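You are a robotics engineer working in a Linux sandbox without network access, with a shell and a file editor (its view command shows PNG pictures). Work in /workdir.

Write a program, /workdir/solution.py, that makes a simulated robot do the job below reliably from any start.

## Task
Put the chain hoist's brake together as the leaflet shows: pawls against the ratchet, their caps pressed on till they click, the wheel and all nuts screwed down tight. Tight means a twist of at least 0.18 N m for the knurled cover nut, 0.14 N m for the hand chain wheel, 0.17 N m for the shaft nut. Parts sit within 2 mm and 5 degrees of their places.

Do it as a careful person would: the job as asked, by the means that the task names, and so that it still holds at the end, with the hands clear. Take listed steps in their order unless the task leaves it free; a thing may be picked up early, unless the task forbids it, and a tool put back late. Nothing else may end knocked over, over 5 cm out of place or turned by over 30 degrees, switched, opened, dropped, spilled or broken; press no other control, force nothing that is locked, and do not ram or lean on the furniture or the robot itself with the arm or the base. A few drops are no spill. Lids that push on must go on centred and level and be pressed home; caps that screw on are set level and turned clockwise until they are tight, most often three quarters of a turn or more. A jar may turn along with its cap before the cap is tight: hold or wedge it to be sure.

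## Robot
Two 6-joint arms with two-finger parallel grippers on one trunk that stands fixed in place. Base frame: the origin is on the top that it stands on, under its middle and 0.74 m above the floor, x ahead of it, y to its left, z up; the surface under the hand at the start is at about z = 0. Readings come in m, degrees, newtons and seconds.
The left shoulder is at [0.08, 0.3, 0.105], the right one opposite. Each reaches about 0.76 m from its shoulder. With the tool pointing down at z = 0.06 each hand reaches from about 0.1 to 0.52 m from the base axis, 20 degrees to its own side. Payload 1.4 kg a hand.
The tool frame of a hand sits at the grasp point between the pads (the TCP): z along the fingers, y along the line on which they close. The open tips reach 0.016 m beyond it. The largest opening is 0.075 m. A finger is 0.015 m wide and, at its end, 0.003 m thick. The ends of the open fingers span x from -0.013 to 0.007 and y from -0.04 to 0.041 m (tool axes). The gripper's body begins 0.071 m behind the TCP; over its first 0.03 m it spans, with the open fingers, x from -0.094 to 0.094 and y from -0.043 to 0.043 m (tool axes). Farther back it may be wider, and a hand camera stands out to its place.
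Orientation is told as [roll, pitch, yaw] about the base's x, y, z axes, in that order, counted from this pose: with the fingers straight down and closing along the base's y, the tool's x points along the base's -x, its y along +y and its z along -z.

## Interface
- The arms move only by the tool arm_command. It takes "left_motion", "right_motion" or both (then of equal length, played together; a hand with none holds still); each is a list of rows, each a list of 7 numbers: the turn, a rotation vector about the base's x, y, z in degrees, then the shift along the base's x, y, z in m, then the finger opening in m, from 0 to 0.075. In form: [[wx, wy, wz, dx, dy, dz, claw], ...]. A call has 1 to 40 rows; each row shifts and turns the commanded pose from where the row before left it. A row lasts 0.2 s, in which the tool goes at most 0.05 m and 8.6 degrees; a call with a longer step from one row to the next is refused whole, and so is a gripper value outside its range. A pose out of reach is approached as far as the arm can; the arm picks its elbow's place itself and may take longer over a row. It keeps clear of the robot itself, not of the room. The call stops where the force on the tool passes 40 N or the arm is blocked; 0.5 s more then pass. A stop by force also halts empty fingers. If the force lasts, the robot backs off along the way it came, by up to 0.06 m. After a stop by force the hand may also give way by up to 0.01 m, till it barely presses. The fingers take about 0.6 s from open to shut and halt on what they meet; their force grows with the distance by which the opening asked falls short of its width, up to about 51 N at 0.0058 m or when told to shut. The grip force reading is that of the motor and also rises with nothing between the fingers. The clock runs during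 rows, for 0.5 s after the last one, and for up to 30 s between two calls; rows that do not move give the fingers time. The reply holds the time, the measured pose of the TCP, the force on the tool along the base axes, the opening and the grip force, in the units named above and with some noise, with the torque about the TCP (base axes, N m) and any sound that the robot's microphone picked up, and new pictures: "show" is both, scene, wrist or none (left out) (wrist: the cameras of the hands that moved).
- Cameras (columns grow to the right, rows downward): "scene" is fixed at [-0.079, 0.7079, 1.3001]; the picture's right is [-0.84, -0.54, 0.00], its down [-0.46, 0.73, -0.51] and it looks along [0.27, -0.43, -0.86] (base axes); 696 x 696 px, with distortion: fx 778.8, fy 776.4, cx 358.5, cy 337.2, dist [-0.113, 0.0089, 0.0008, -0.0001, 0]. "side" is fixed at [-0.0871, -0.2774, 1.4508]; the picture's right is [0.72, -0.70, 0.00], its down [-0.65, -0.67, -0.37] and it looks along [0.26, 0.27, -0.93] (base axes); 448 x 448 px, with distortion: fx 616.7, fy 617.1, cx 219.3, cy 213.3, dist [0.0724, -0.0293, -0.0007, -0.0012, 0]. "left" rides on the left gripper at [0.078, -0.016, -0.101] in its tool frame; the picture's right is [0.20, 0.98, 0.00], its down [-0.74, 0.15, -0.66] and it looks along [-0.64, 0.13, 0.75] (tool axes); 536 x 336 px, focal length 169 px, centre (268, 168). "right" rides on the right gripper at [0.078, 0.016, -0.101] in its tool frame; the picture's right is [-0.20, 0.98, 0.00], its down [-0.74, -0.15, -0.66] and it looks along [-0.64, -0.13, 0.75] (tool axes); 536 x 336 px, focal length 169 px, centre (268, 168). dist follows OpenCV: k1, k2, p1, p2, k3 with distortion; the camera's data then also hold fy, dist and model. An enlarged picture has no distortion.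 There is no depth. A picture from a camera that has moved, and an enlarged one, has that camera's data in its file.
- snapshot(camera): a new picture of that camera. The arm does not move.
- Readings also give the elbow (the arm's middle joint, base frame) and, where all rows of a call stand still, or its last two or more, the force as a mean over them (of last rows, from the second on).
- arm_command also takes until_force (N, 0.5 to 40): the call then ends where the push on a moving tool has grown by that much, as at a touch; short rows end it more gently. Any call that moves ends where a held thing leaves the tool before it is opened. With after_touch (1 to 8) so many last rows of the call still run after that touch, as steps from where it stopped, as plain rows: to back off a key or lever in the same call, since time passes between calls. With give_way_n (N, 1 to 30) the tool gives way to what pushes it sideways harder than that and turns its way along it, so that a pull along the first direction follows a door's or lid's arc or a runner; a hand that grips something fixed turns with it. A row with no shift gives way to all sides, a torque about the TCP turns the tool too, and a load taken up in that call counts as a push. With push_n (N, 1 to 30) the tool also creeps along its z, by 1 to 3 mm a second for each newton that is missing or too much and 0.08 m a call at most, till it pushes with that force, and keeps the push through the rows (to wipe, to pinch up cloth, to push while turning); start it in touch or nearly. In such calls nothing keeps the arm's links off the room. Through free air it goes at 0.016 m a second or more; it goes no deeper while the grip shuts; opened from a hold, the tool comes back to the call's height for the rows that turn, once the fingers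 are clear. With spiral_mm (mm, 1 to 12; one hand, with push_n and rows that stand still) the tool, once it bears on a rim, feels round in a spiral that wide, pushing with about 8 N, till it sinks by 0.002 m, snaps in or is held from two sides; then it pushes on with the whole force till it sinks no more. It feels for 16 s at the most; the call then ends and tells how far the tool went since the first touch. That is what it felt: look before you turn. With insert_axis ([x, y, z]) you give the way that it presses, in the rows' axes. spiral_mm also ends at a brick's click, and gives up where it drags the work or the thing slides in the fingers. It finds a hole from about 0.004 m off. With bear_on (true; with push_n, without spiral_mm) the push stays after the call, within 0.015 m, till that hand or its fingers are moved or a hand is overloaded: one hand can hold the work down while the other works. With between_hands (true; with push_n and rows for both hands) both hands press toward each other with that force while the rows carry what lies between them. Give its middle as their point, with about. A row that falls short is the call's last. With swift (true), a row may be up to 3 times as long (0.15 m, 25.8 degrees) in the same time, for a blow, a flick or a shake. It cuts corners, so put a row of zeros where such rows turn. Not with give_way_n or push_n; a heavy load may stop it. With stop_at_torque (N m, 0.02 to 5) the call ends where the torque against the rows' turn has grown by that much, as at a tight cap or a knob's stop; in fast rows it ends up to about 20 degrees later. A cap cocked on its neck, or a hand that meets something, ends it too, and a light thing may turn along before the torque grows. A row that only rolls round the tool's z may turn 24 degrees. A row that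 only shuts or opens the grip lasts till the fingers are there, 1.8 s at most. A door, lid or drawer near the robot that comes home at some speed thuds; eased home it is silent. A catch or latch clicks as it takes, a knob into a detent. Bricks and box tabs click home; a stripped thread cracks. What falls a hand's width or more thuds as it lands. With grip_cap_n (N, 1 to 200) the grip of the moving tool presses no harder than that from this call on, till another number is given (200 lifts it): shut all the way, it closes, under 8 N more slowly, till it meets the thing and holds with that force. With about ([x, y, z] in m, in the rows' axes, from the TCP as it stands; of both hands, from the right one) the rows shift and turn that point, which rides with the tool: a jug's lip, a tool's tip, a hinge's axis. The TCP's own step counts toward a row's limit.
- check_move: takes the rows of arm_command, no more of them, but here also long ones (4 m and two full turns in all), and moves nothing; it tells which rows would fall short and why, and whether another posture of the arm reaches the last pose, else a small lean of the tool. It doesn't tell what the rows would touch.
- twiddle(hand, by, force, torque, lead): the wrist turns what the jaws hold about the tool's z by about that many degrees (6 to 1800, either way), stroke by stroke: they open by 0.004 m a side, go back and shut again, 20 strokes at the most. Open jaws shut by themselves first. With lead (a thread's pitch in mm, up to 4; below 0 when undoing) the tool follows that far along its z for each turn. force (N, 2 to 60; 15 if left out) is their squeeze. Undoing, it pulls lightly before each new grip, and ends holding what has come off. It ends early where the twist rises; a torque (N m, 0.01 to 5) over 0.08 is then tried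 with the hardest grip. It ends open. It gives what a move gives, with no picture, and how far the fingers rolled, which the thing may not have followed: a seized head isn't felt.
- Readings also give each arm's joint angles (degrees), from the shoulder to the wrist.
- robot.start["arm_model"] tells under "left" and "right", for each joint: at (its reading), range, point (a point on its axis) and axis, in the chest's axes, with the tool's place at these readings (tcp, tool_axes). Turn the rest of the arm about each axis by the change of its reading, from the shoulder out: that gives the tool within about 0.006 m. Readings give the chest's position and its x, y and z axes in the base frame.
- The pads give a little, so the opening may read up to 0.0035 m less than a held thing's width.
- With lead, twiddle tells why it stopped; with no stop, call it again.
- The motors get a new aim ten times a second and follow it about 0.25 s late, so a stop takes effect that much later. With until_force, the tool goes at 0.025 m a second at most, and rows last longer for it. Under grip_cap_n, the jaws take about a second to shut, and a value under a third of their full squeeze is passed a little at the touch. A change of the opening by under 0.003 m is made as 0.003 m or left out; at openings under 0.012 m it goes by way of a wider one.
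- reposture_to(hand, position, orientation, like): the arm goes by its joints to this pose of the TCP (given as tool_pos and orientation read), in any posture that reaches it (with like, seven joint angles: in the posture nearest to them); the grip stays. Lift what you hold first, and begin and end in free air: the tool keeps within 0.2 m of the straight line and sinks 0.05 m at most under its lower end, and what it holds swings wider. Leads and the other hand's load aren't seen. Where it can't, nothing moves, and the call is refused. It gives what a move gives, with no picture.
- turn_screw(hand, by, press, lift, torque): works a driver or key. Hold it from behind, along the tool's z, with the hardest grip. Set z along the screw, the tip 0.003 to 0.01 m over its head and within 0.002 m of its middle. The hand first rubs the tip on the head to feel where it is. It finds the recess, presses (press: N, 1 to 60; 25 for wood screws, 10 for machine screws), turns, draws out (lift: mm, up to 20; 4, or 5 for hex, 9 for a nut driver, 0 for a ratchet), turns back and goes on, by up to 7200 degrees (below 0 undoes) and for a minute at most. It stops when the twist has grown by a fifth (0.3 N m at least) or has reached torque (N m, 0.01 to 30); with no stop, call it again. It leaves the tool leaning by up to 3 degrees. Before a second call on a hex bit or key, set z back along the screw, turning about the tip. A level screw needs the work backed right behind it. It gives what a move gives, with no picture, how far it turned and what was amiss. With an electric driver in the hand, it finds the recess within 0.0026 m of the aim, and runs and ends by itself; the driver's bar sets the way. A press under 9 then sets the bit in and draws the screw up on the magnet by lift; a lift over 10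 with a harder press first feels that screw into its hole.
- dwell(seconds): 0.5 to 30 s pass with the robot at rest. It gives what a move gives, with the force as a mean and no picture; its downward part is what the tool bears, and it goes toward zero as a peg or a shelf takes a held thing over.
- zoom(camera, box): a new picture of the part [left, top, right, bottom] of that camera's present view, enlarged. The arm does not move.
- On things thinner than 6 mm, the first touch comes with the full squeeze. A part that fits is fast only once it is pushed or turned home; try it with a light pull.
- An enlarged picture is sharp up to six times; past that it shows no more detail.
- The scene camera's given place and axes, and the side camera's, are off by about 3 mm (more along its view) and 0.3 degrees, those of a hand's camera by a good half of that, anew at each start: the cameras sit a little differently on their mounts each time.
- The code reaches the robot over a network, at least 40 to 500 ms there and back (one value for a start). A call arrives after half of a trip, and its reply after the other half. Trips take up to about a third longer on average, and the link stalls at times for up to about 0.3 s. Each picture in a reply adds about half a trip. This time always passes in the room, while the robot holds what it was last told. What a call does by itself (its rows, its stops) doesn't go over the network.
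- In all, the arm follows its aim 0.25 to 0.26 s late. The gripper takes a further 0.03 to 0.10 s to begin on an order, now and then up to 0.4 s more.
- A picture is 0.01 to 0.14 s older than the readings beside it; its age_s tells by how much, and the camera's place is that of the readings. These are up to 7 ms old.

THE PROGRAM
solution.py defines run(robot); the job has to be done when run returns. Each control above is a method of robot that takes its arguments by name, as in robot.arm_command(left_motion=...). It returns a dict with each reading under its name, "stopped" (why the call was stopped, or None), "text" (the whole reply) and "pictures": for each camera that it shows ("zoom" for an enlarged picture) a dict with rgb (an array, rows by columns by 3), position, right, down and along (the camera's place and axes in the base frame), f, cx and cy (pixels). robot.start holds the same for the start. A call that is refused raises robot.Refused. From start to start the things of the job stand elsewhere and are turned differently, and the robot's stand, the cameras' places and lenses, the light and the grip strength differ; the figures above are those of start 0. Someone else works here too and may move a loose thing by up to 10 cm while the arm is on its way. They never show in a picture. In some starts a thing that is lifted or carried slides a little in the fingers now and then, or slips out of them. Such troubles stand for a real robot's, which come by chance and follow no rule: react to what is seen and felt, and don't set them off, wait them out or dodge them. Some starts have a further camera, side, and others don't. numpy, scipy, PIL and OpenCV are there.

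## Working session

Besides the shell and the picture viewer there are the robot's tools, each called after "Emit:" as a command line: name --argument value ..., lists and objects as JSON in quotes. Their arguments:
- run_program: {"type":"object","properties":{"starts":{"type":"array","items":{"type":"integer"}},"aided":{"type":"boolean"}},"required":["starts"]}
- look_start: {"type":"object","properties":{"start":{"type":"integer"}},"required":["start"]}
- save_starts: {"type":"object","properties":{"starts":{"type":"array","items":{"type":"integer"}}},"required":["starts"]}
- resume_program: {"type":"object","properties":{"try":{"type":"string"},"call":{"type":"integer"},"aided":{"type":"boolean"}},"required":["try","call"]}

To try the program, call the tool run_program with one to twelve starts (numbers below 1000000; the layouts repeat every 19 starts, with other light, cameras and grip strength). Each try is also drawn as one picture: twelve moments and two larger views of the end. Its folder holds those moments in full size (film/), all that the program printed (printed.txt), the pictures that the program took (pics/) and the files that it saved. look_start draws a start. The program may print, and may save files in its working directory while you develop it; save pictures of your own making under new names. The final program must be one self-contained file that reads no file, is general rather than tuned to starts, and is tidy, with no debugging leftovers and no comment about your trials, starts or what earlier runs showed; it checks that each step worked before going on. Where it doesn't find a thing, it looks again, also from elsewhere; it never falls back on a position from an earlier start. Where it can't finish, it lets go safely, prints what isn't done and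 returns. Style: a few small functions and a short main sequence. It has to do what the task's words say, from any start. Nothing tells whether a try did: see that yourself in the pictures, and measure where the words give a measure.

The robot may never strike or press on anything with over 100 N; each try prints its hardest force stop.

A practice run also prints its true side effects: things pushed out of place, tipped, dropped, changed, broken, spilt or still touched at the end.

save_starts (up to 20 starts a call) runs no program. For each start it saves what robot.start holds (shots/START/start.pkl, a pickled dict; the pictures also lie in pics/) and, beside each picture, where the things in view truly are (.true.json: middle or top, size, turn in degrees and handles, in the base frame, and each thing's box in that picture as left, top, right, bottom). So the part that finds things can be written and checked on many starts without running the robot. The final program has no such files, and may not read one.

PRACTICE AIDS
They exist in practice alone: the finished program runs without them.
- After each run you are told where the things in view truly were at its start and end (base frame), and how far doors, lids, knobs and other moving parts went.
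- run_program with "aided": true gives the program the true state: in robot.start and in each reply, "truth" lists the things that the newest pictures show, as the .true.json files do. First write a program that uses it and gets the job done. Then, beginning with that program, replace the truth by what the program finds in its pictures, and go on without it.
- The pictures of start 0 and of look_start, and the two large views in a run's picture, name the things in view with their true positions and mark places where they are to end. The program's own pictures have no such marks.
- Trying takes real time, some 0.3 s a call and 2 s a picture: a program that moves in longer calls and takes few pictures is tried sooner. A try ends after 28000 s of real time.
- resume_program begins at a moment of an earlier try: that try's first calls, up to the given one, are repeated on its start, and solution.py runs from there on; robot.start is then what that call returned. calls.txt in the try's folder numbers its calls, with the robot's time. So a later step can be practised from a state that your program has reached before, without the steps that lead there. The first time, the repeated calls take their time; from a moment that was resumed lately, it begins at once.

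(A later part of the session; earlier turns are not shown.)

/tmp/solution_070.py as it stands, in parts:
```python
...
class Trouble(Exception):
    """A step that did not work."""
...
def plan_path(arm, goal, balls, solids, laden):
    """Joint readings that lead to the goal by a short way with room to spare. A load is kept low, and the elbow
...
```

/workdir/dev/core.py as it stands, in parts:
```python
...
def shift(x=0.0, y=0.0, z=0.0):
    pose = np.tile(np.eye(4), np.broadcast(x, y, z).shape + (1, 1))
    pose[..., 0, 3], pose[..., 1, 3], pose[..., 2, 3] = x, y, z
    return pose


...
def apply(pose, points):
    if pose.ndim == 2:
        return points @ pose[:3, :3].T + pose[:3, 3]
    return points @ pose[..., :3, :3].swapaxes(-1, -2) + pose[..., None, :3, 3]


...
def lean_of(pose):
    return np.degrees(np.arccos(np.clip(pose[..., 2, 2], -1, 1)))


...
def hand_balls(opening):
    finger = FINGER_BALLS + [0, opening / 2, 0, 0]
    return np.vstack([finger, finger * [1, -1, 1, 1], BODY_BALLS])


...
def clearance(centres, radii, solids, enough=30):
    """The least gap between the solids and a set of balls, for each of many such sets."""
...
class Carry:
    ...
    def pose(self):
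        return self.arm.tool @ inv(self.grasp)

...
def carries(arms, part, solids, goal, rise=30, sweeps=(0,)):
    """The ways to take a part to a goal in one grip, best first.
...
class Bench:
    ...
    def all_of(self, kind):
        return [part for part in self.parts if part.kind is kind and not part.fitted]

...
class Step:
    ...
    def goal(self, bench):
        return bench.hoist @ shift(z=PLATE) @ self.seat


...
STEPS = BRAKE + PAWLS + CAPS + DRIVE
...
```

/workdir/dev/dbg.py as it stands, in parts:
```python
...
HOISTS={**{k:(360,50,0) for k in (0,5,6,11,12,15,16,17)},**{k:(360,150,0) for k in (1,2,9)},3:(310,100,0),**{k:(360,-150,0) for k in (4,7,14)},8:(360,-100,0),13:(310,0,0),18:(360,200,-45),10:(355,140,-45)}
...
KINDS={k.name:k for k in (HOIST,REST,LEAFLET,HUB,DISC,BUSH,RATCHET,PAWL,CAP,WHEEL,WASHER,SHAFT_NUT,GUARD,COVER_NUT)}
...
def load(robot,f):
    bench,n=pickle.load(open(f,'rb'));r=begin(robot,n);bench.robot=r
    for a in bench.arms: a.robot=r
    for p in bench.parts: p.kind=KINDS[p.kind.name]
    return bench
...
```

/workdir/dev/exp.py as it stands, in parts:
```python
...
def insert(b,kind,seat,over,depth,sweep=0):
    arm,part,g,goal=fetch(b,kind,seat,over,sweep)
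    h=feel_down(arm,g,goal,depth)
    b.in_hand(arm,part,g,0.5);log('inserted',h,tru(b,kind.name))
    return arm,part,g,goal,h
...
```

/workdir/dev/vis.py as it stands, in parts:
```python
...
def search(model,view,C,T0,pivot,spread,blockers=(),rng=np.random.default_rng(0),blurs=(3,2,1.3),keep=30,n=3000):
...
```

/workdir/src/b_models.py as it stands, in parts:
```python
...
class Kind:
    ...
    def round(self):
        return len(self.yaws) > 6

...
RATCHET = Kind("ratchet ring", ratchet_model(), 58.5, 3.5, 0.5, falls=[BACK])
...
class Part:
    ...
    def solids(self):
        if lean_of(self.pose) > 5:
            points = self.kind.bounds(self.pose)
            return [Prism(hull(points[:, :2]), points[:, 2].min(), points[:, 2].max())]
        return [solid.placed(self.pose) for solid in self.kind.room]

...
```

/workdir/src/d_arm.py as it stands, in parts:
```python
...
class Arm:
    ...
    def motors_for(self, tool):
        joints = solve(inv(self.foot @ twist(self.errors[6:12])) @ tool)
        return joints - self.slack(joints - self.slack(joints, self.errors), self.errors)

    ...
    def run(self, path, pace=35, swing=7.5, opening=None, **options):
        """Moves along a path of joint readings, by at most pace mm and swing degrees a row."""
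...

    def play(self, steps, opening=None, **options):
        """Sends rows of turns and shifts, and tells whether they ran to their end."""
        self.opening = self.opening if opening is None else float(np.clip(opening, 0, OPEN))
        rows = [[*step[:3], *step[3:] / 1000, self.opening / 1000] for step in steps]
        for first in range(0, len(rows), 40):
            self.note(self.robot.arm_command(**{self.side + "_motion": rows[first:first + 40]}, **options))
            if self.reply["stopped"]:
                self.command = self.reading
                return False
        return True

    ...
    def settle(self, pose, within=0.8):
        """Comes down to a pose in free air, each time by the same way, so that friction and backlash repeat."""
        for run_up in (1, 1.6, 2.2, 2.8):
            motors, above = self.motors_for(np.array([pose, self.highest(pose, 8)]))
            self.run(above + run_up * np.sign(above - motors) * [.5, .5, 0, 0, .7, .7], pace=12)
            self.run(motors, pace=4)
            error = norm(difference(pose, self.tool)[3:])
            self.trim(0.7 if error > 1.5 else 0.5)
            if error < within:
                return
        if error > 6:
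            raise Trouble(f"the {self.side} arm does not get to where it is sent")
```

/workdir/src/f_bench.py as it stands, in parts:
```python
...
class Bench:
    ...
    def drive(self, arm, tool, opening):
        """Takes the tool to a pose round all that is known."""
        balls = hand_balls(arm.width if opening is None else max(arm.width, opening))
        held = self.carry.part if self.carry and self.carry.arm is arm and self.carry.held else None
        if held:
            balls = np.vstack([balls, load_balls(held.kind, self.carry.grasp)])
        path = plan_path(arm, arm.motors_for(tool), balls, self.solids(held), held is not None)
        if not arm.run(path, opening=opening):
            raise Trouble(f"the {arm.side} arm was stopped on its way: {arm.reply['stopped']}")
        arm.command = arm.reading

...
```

```bash
cd /workdir/runs; grep -H "SURVEYED" 073*/dev.txt 050*/dev.txt 044*/dev.txt 043*/dev.txt | python3 -c "
import sys,re
sys.path.insert(0,'/workdir/dev')
from dbg import HOISTS
for l in sys.stdin:
    s=int(re.search(r'start(\d+)',l).group(1));m=re.search(r'\[(.*)\] (\S+)',l);x,y=map(float,m.group(1).split());h=HOISTS[s%19]
    print(s,round(x-h[0],1),round(y-h[1],1),round(float(m.group(2))-h[2],1),end=' | ')
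"; echo; grep -A17 SURVEYED 073_start16/dev.txt | cut -c1-110; grep "found" 073_start16/dev.txt | head -8 | cut -c1-150; sed -n 1,92p ../src/d_arm.py
```

```text
16 14.7 13.3 -0.9 | 18 1.0 2.2 0.0 | 2 1.6 0.5 0.3 | 7 -0.8 -2.5 -0.1 | 381 -3.3 7.9 -0.1 | 382 2.5 4.1 0.5 | 384 8.2 1.5 0.4 | 385 -0.8 -3.7 0.0 | 389 -6.0 7.1 0.3 | 390 7.9 -10.7 0.1 | 391 0.8 0.9 0.1 | 392 -0.6 4.4 -0.1 | 395 -7.8 4.8 -0.3 | 396 3.6 -5.7 -0.5 | 397 4.8 -1.9 0.0 | 398 1.0 -0.6 0.4 | 191 -1.2 -4.5 0.1 | 192 5.4 -4.9 0.1 | 195 -3.0 3.5 0.2 | 197 7.0 9.8 0.1 | 199 3.2 0.4 0.0 | 200 4.1 -5.3 0.1 | 201 -5.1 1.9 -0.1 | 203 -8.2 3.6 0.1 | 204 0.2 3.0 0.2 | 208 1.2 10.2 0.3 | 141 -0.5 0.4 0.2 | 143 4.2 -7.6 0.1 | 145 3.9 -1.0 -0.1 | 147 7.8 4.5 -0.3 | 148 -1.0 0.7 0.2 | 149 -3.3 8.3 0.1 | 150 0.8 -3.4 -0.2 | 151 -11.3 3.6 -0.3 | 
146 206.6 SURVEYED hoist [374.74  63.33] -0.9
146 206.6     leaflet [490.83 230.48   0.  ] 3
146 206.6     parts rest [334.34 310.73   0.  ] -75
146 206.6     brake hub [268.51 380.85  21.  ] -75 err [11.51  2.85]
146 206.6     bronze bush [289.61 303.68  21.  ] -75 err [11.61  2.68]
146 206.6     check washer [309.39 231.34  21.  ] -75 err [12.39  2.34]
146 206.6     friction disc [354.53 407.48  21.  ] -75 err [11.53  2.48]
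146 206.6     friction disc [377.21 324.53  21.  ] -75 err [12.21  2.53]
146 206.6     ratchet ring [400.69 238.68  21.  ] -75 err [11.69  2.68]
146 206.6     hoist [374.74  63.33   0.  ] -1
146 206.6     wheel guard [ 288.21 -423.94    0.  ] 15 err [12.21  4.06]
146 206.6     pawl cap [ 264.13 -193.33    0.  ] 17 err [12.13  3.67]
146 206.6     pawl cap [ 273.6  -276.19    0.  ] -33 err [12.6   3.81]
146 206.6     knurled cover nut [ 319.93 -252.62    0.  ] -122 err [12.93  3.38]
146 206.6     knurled cover nut [ 485.35 -236.34    0.  ] 29 err [13.35  3.66]
146 206.6     shaft nut [186.56  -6.27   0.  ] -78 err [11.56  2.73]
146 206.6     hand chain wheel [ 469.01 -103.34    0.  ] -7 err [20.01  7.66]
146 206.6     pawl [366.13 -72.08   0.  ] -89 err [17.59 12.71]
4 0 found  0.1 [  0.     0.   -15.43   6.85   1.01   0.  ] [ 263.29 -336.09    0.  ] hoist scene
5 0 found  0.11 [  0.     0.   -18.28   1.46 -12.7    0.  ] [ 242.96 -340.66    0.  ] hoist scene
6 0 found  0.11 [ 0.    0.   -1.24  6.87 36.42  0.  ] [ 224.98 -347.74    0.  ] hoist scene
7 0 found  0.1 [ 0.    0.    0.3  -6.1   1.94  0.  ] [ 206.58 -354.6     0.  ] hoist scene
8 0 found  0.12 [ 0.    0.   21.23 -8.5   1.97  0.  ] [ 240.46 -341.29    0.  ] hoist scene
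9 0 found  0.48 [ 0.    0.   -2.65  0.88  0.39  0.  ] [490.83 230.48   0.  ] leaflet scene
10 0 found  0.57 [ 0.    0.   -2.71  0.65  4.35  0.  ] [334.34 310.73   0.  ] parts rest scene
12 0 found  0.15 [ 0.    0.   -5.83 10.39 -7.12  0.  ] [ 216.87 -272.2     0.  ] hoist side
# ---------------------------------------------------------------- one arm

OPEN = 75
BACKLASH = np.array([.16, .07, .07, .06, .08, .04])
TIP = np.array([7, 0, 16])
PAD = np.vstack([np.linspace((7, 0, -4), TIP), np.linspace(TIP, (-5, 0, 16)), np.linspace((-5, 0, 16), (-22, 0, -4))])
FINGER = np.array([(6, 15, 3), (-6, 15, 3), (6, -12, 7.6), (-29, -12, 5),
                   (7, -62, 27), (-72, -62, 20), (7, -82, 27), (-72, -82, 20)])


def hand_solids(width):
    """Corners of the two fingers and of their rail, in the tool's frame."""
    fingers = [[(x, s * (width / 2 + y), z) for x, z, thickness in FINGER for y in (0, thickness)] for s in (1, -1)]
    rail = list(itertools.product((-96, 10), (-46, 46), (-63, -100)))
    return [np.array(corners, float) for corners in (*fingers, rail)]


class Arm:
    """Takes and gives true poses. The errors of joints, foot, camera mount and sag are learnt from pictures."""

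    def __init__(self, robot, side):
        self.robot, self.side = robot, side
        self.outward = 1 if side == "left" else -1
        self.foot = shift(60, 300 * self.outward)
        self.errors = np.r_[np.zeros(6), 0, -0.8, 0, 0, 0, -1.5, np.zeros(6), 0.25, 0.3, 0]
        self.doubt = np.diag(np.square([1, .7, .7, 4, 3, 4, .4, .4, .1, 15, 10, 3,
                                        .2, .2, .2, 1.5, 1.5, 1.5, .4, .4, .3]))
        self.motors, self.lag, self.heard, self.caution = None, np.zeros(6), "", 0
        self.note(robot.start)
        self.command, self.opening = self.reading, OPEN
        self.picture = robot.start["pictures"][side]
        self.mount, self.table = inv(self.reading) @ camera_pose(self.picture), View(self.picture).table

    @property
    def neighbour(self):
        """The room that the other arm takes up when it is parked."""
        return Prism(rectangle(50, 200, 62, -485 * self.outward), 0, 420)

    def note(self, reply):
        rotation = Rotation.from_euler("xyz", reply[self.side + "_orientation"], degrees=True).as_rotvec(degrees=True)
        self.reading = twist([*rotation, *1000 * np.array(reply[self.side + "_tool_pos"])]) @ DOWN
        self.take_up(solve(inv(self.foot) @ self.reading))
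        self.width = 1000 * reply[self.side + "_width"]
        self.squeeze, self.reply = reply[self.side + "_finger_force"], reply
        self.heard += "".join(line for line in reply["text"].splitlines() if "heard" in line)

    def take_up(self, motors):
        """Keeps track of how the links trail their motors within the backlash."""
        if self.motors is not None:
            self.lag = np.clip(self.lag - (motors - self.motors), -BACKLASH, BACKLASH)
        self.motors = motors

    @staticmethod
    def slack(joints, errors):
        """By how much the joints stand off their readings."""
        upper, fore, hand = np.radians(np.moveaxis(np.cumsum(joints[..., 1:4], -1), -1, 0))
        at_wrist = np.sin(hand)
        at_elbow = np.sin(fore) + 0.3 * at_wrist
        loads = np.stack([at_elbow + 1.2 * np.sin(upper), at_elbow, at_wrist], -1)
        return errors[:6] + np.insert(loads * errors[18:], [0, 3, 3], 0, -1)

    def frames(self, motors, errors=None):
        errors = self.errors if errors is None else errors
        foot = self.foot @ twist(errors[6:12])
        return [foot @ frame for frame in chain(motors + self.slack(motors, errors))]

    def motors_for(self, tool):
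        joints = solve(inv(self.foot @ twist(self.errors[6:12])) @ tool)
        return joints - self.slack(joints - self.slack(joints, self.errors), self.errors)

    @property
    def tool(self):
        return self.frames(self.motors + self.lag)[-1]

    def camera(self, errors=None):
        errors = self.errors if errors is None else errors
        return self.frames(self.motors + self.lag, errors)[-1] @ twist(errors[12:18]) @ self.mount

    def learn(self, view, found, known, spread):
        """Corrects the errors from the sighting of a thing whose pose is known to within the spread."""
        seen, errors = inv(view.pose) @ found.pose, self.errors
        self.doubt[9:12, 9:12] += 0.3 ** 2 * np.eye(3)
        noise = inv(found.certainty + 1e-4 * np.eye(6)) + np.diag(np.square(spread))
        for _ in range(3):
            trials = errors + np.vstack([np.zeros(len(errors)), 0.01 * np.eye(len(errors))])
            misses = np.array([untwist(inv(self.camera(trial) @ seen) @ known) for trial in trials])
            slopes = (misses[1:] - misses[0]).T / 0.01
            gain = self.doubt @ slopes.T @ inv(slopes @ self.doubt @ slopes.T + noise)
            errors = self.errors - gain @ (misses[0] + slopes @ (self.errors - errors))
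        self.errors, self.doubt = errors, self.doubt - gain @ slopes @ self.doubt

    def find_fingers(self):
```

```bash
cd /workdir; grep -n "^class Prism" -B1 -A62 src/b_models.py; grep -n "^MECHANISM" -B3 -A6 src/b_models.py; cat > /tmp/ov.py <<'E'
import sys; sys.path.insert(0,'/workdir/dev')
from dbg import *
import core
b,n=pickle.load(open('/workdir/runs/073_start16/ck_2.pkl','rb'))
for p in b.parts: p.kind=KINDS[p.kind.name]
part=b.all_of(RATCHET)[0];part.pose=pickle.load(open('/workdir/runs/073_start16/tr/0394_inspect.pkl','rb'))[3].pose
S=b.solids(part)
for w in carries(b.arms,part,S,STEPS[3].goal(b),STEPS[3].rise)[:8]:
    t=part.pose@w.grasp;B=hand_balls(70.5)
    print(round(w.cost,1),w.arm.side,round(180-lean_of(w.grasp)),clearance(apply(shift(z=np.arange(0,101,10))@t,B[:,:3]),B[:,3],S).round(0))
E
OMP_NUM_THREADS=1 python3 /tmp/ov.py
```

```text
16-
17:class Prism:
18-    """An upright solid with an anticlockwise outline. A clockwise outline is the rim of a hole."""
19-
20-    def __init__(self, corners, bottom, top, rims=("bottom", "top"), tint=None, inset=0.25):
21-        self.corners, self.bottom, self.top, self.rims, self.tint = np.array(corners, float), bottom, top, rims, tint
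22-        sides = np.roll(self.corners, -1, 0) - self.corners
23-        lengths = norm(sides, axis=1)
24-        self.along = sides / lengths[:, None]
25-        self.normals = self.along[:, ::-1] * [1, -1]
26-        self.opaque = (self.corners * self.normals).sum(1) @ lengths > 0
27-        self.sharp = (self.along * np.roll(self.along, 1, 0)).sum(1) < 0.7
28-        counts = np.maximum(1, np.round(lengths / 2)).astype(int)
29-        self.side = np.repeat(np.arange(len(counts)), counts)
30-        fractions = np.concatenate([(np.arange(n) + 0.5) / n for n in counts])
31-        self.rim = self.corners[self.side] + sides[self.side] * fractions[:, None]
32-        self.levels = np.linspace(bottom, top, 2 * max(1, int((top - bottom) / 1.5)) + 1)[1::2]
33-        walls = ConvexHull(self.corners[::1 if self.sharp.any() or len(counts) < 20 else 2]).equations
34-        self.planes = np.vstack([np.insert(walls, 2, 0, 1), [0, 0, 1, -top], [0, 0, -1, bottom]])
35-        self.middle = self.corners.mean(0)
36-        radii = norm(self.corners - self.middle, axis=1)
37-        self.radius, self.round = radii.max(), len(radii) >= 12 and np.ptp(radii) < 4
38-        spots = self.rim[::len(self.rim) // 12 + 1]
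39-        self.face = np.insert(spots + inset * (self.middle - spots), 2, top, 1)
40-
41-    def edges(self, eye):
42-        """Points and directions of the edges that face the eye."""
43-        front = ((eye[:2] - self.corners) * self.normals).sum(1) > 0
44-        points, along = [np.zeros((0, 3))], [np.zeros((0, 3))]
45-        for rim, level, open_to_eye in (("top", self.top, eye[2] > self.top),
46-                                        ("bottom", self.bottom, eye[2] < self.bottom)):
47-            if rim in self.rims:
48-                seen = front[self.side] | open_to_eye
49-                points.append(np.insert(self.rim[seen], 2, level, 1))
50-                along.append(np.insert(self.along[self.side][seen], 2, 0, 1))
51-        if self.opaque and self.top - self.bottom > 1:
52-            for corner in self.corners[(front != np.roll(front, 1)) | (self.sharp & front)]:
53-                points.append(np.c_[np.tile(corner, (len(self.levels), 1)), self.levels])
54-                along.append(np.tile([0.0, 0, 1], (len(self.levels), 1)))
55-        return np.vstack(points), np.vstack(along)
56-
57-    def distance(self, points):
58-        """How far points are from this solid and all that is under it."""
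59-        if self.round:
60-            beside = norm(points[:, :2] - self.middle, axis=1) - self.radius
61-        else:
62-            beside = (points @ self.planes[:-2, :3].T + self.planes[:-2, 3]).max(1)
63-        above = points[:, 2] - self.top
64-        return np.hypot(beside.clip(0), above.clip(0)) + np.maximum(beside, above).clip(None, 0)
65-
66-    def placed(self, pose):
67-        """This solid after a shift and a turn about the vertical."""
68-        corners = apply(pose, np.insert(self.corners, 2, 0, 1))[:, :2]
69-        return Prism(corners, self.bottom + pose[2, 3], self.top + pose[2, 3], self.rims, self.tint)
70-
71-
72-class Wire:
73-    """A line of edges that is always in view."""
74-    opaque = False
75-
76-    def __init__(self, corners, counts, tint=None):
77-        corners, self.tint = np.array(corners, float), tint
78-        sides = np.diff(corners, axis=0)
79-        self.points = np.vstack([np.linspace(a, b, 2 * n + 1)[1::2] for a, b, n in zip(corners, corners[1:], counts)])
213-
214-FLATS = np.arange(30, 360, 60)
215-SIDE, BACK = turn("y", 90), turn("y", 180)
216:MECHANISM = hoist_model()
217-HUB = Kind("brake hub", [rod(26, 0, 6, tint=STEEL), rod(11, 6, 16.2), bore(7.2, 0, 17.8)], 22, 12, 7.5)
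218-DISC = Kind("friction disc", ring(26, 3, 11.4, BROWN), 52, 1.5, -1.5)
219-BUSH = Kind("bronze bush", ring(14.9, 6, 11.25, BRASS), 29.8, 3.5, 0.5)
220-RATCHET = Kind("ratchet ring", ratchet_model(), 58.5, 3.5, 0.5, falls=[BACK])
221-PAWL = Kind("pawl", pawl_model(), 17.6, 5, 1, np.array([43, 30, 17, 223, 210, 197]), 360,
222-            falls=[BACK, *SIDE @ turn("z", [47, -123])])
3.4 left 35 [ 5.  7.  7.  7.  7.  7. 10. 12. 14. 19. 23.]
3.8 left 40 [ 6.  7.  7.  7.  7.  7. 10. 12. 14. 19. 23.]
3.9 left 40 [ 5. 11. 13. 13. 14. 14. 16. 19. 21. 25. 29.]
4.2 left 30 [ 3.  6.  6.  6.  6.  6.  9. 11. 14. 19. 24.]
4.5 left 35 [ 3.  9.  9.  9.  9. 12. 16. 19. 22. 26. 30.]
5.1 left 35 [ 2.  2.  2.  2.  2.  2.  4.  6.  9. 14. 18.]
5.1 left 40 [ 3. 10. 13. 13. 15. 17. 22. 26. 29. 30. 30.]
5.2 left 40 [ 2.  2.  2.  2.  2.  2.  5.  7.  9. 14. 18.]
```

```bash
cd /workdir; python3 - <<'E'
import sys
sys.path.insert(0,'/workdir/dev'); from sub import sub
sub('d_arm.py','''            self.run(above + run_up * np.sign(above - motors) * [.5, .5, 0, 0, .7, .7], pace=12)
            self.run(motors, pace=4)
''','''            self.run_free(above + run_up * np.sign(above - motors) * [.5, .5, 0, 0, .7, .7], pace=12)
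            self.run_free(motors, pace=4)
''','''    def play(self, steps, opening=None, **options):
''','''    def run_free(self, path, **options):
        """Moves along a path on which nothing should stop the arm."""
        if not self.run(path, **options):
            raise Trouble(f"the {self.side} arm was stopped on its way: {self.reply['stopped']}")

    def play(self, steps, opening=None, **options):
''')
sub('f_bench.py','''        path = plan_path(arm, arm.motors_for(tool), balls, self.solids(held), held is not None)
        if not arm.run(path, opening=opening):
            raise Trouble(f"the {arm.side} arm was stopped on its way: {arm.reply['stopped']}")
''','''        arm.run_free(plan_path(arm, arm.motors_for(tool), balls, self.solids(held), held is not None), opening=opening)
''')
E
python3 dev/final.py; python3 -c "import solution; print('ok')"; cp solution.py /tmp/solution_074.py; rm -rf /tmp/src_074; cp -r src /tmp/src_074; diff /tmp/solution_070.py solution.py; grep -h "stopped in row" runs/050*/moves.txt runs/073*/moves.txt runs/044*/moves.txt | grep " {} " | sed 's/.*stopped in row [0-9]* ([a-z ]*): //' | cut -c1-45 | sort | uniq -c
```

```text
2072 lines; long: []
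ok
658c658
<     in_sight = min(unscreened(body, view).mean(), 2.5 * abs(eye[2]) / norm(eye) + stout)
---
>     in_sight = min(unscreened(body, view).mean(), 2.5 * abs(eye[2]) / norm(eye) + 0.25 * stout)
823a824,828
>     def run_free(self, path, **options):
>         """Moves along a path on which nothing should stop the arm."""
>         if not self.run(path, **options):
>             raise Trouble(f"the {self.side} arm was stopped on its way: {self.reply['stopped']}")
> 
871,872c876,877
<             self.run(above + run_up * np.sign(above - motors) * [.5, .5, 0, 0, .7, .7], pace=12)
<             self.run(motors, pace=4)
---
>             self.run_free(above + run_up * np.sign(above - motors) * [.5, .5, 0, 0, .7, .7], pace=12)
>             self.run_free(motors, pace=4)
1331,1333c1336
<         path = plan_path(arm, arm.motors_for(tool), balls, self.solids(held), held is not None)
<         if not arm.run(path, opening=opening):
<             raise Trouble(f"the {arm.side} arm was stopped on its way: {arm.reply['stopped']}")
---
>         arm.run_free(plan_path(arm, arm.motors_for(tool), balls, self.solids(held), held is not None), opening=opening)
1403,1404c1406,1408
<         """Looks at a part that has gone astray from one side after another, till two looks agree on how it lies."""
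<         kind, axes = part.kind, []
---
>         """Looks at a part that has gone astray from one side after another, till two looks agree on how it lies.
>         Gives the best score of the looks, or 0."""
>         kind, axes, score = part.kind, [], 0
1407c1411
<                 return False
---
>                 break
1411,1412c1415,1416
<                 return False
<             part.pose = shift(z=max(0, -kind.lowest(found.pose))) @ found.pose
---
>                 break
>             part.pose, score = shift(z=max(0, -kind.lowest(found.pose))) @ found.pose, max(score, found.score)
1415,1416c1419,1420
<                 return True
<         return False
---
>                 return score
>         return 0
1545c1549
<     """Good fits from close by, for a part that was over the hoist and may lie or lean on it."""
---
>     """Good fits from close by a part's last place. If that is over the hoist, it may lie or lean anywhere on it."""
1548c1552,1553
<     for _ in range(3 if spots[0, 2, 3] > PLATE - 1 else 0):
---
>     looks, spots = (3, spots) if spots[0, 2, 3] > PLATE - 1 else (1, spots[:1])
>     for _ in range(looks):
1557a1563
>     bench.make_way()
1570c1576
<     """Looks for a part that has gone astray, and checks each guess from close by."""
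---
>     """Looks for a part that has gone astray, and checks each guess from close by, till one is beyond doubt."""
1574c1580
<     taken = [other for other in bench.parts if isinstance(other.kind, Kind)]
---
>     taken, scores = [other for other in bench.parts if isinstance(other.kind, Kind)], {}
1576,1580c1582,1589
<         taken.append(Part(part.kind, found.pose, astray=True))
<         if bench.inspect(taken[-1]):
<             bench.parts.append(taken[-1])
<             return
<     raise Lost(f"the {part.kind.name} is nowhere to be seen")
---
>         taken.append(guess := Part(part.kind, found.pose, astray=True))
>         scores[guess] = bench.inspect(guess)
>         if scores[guess] > (0.66 if part.kind.width < 30 else 0.52):
>             break
>         bench.make_way()
>     if not any(scores.values()):
>         raise Lost(f"the {part.kind.name} is nowhere to be seen")
>     bench.parts.append(max(scores, key=scores.get))
      1 the arm was blocked (arm near the robot's bod
      2 the force on the tool passed its limit at 44 
      3 the force on the tool passed its limit at 46 
      2 the force on the tool passed its limit at 50 
      1 the force on the tool passed its limit at 58 
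      1 the force on the tool passed its limit at 59 
     15 the held thing left the tool; the commanded p
```

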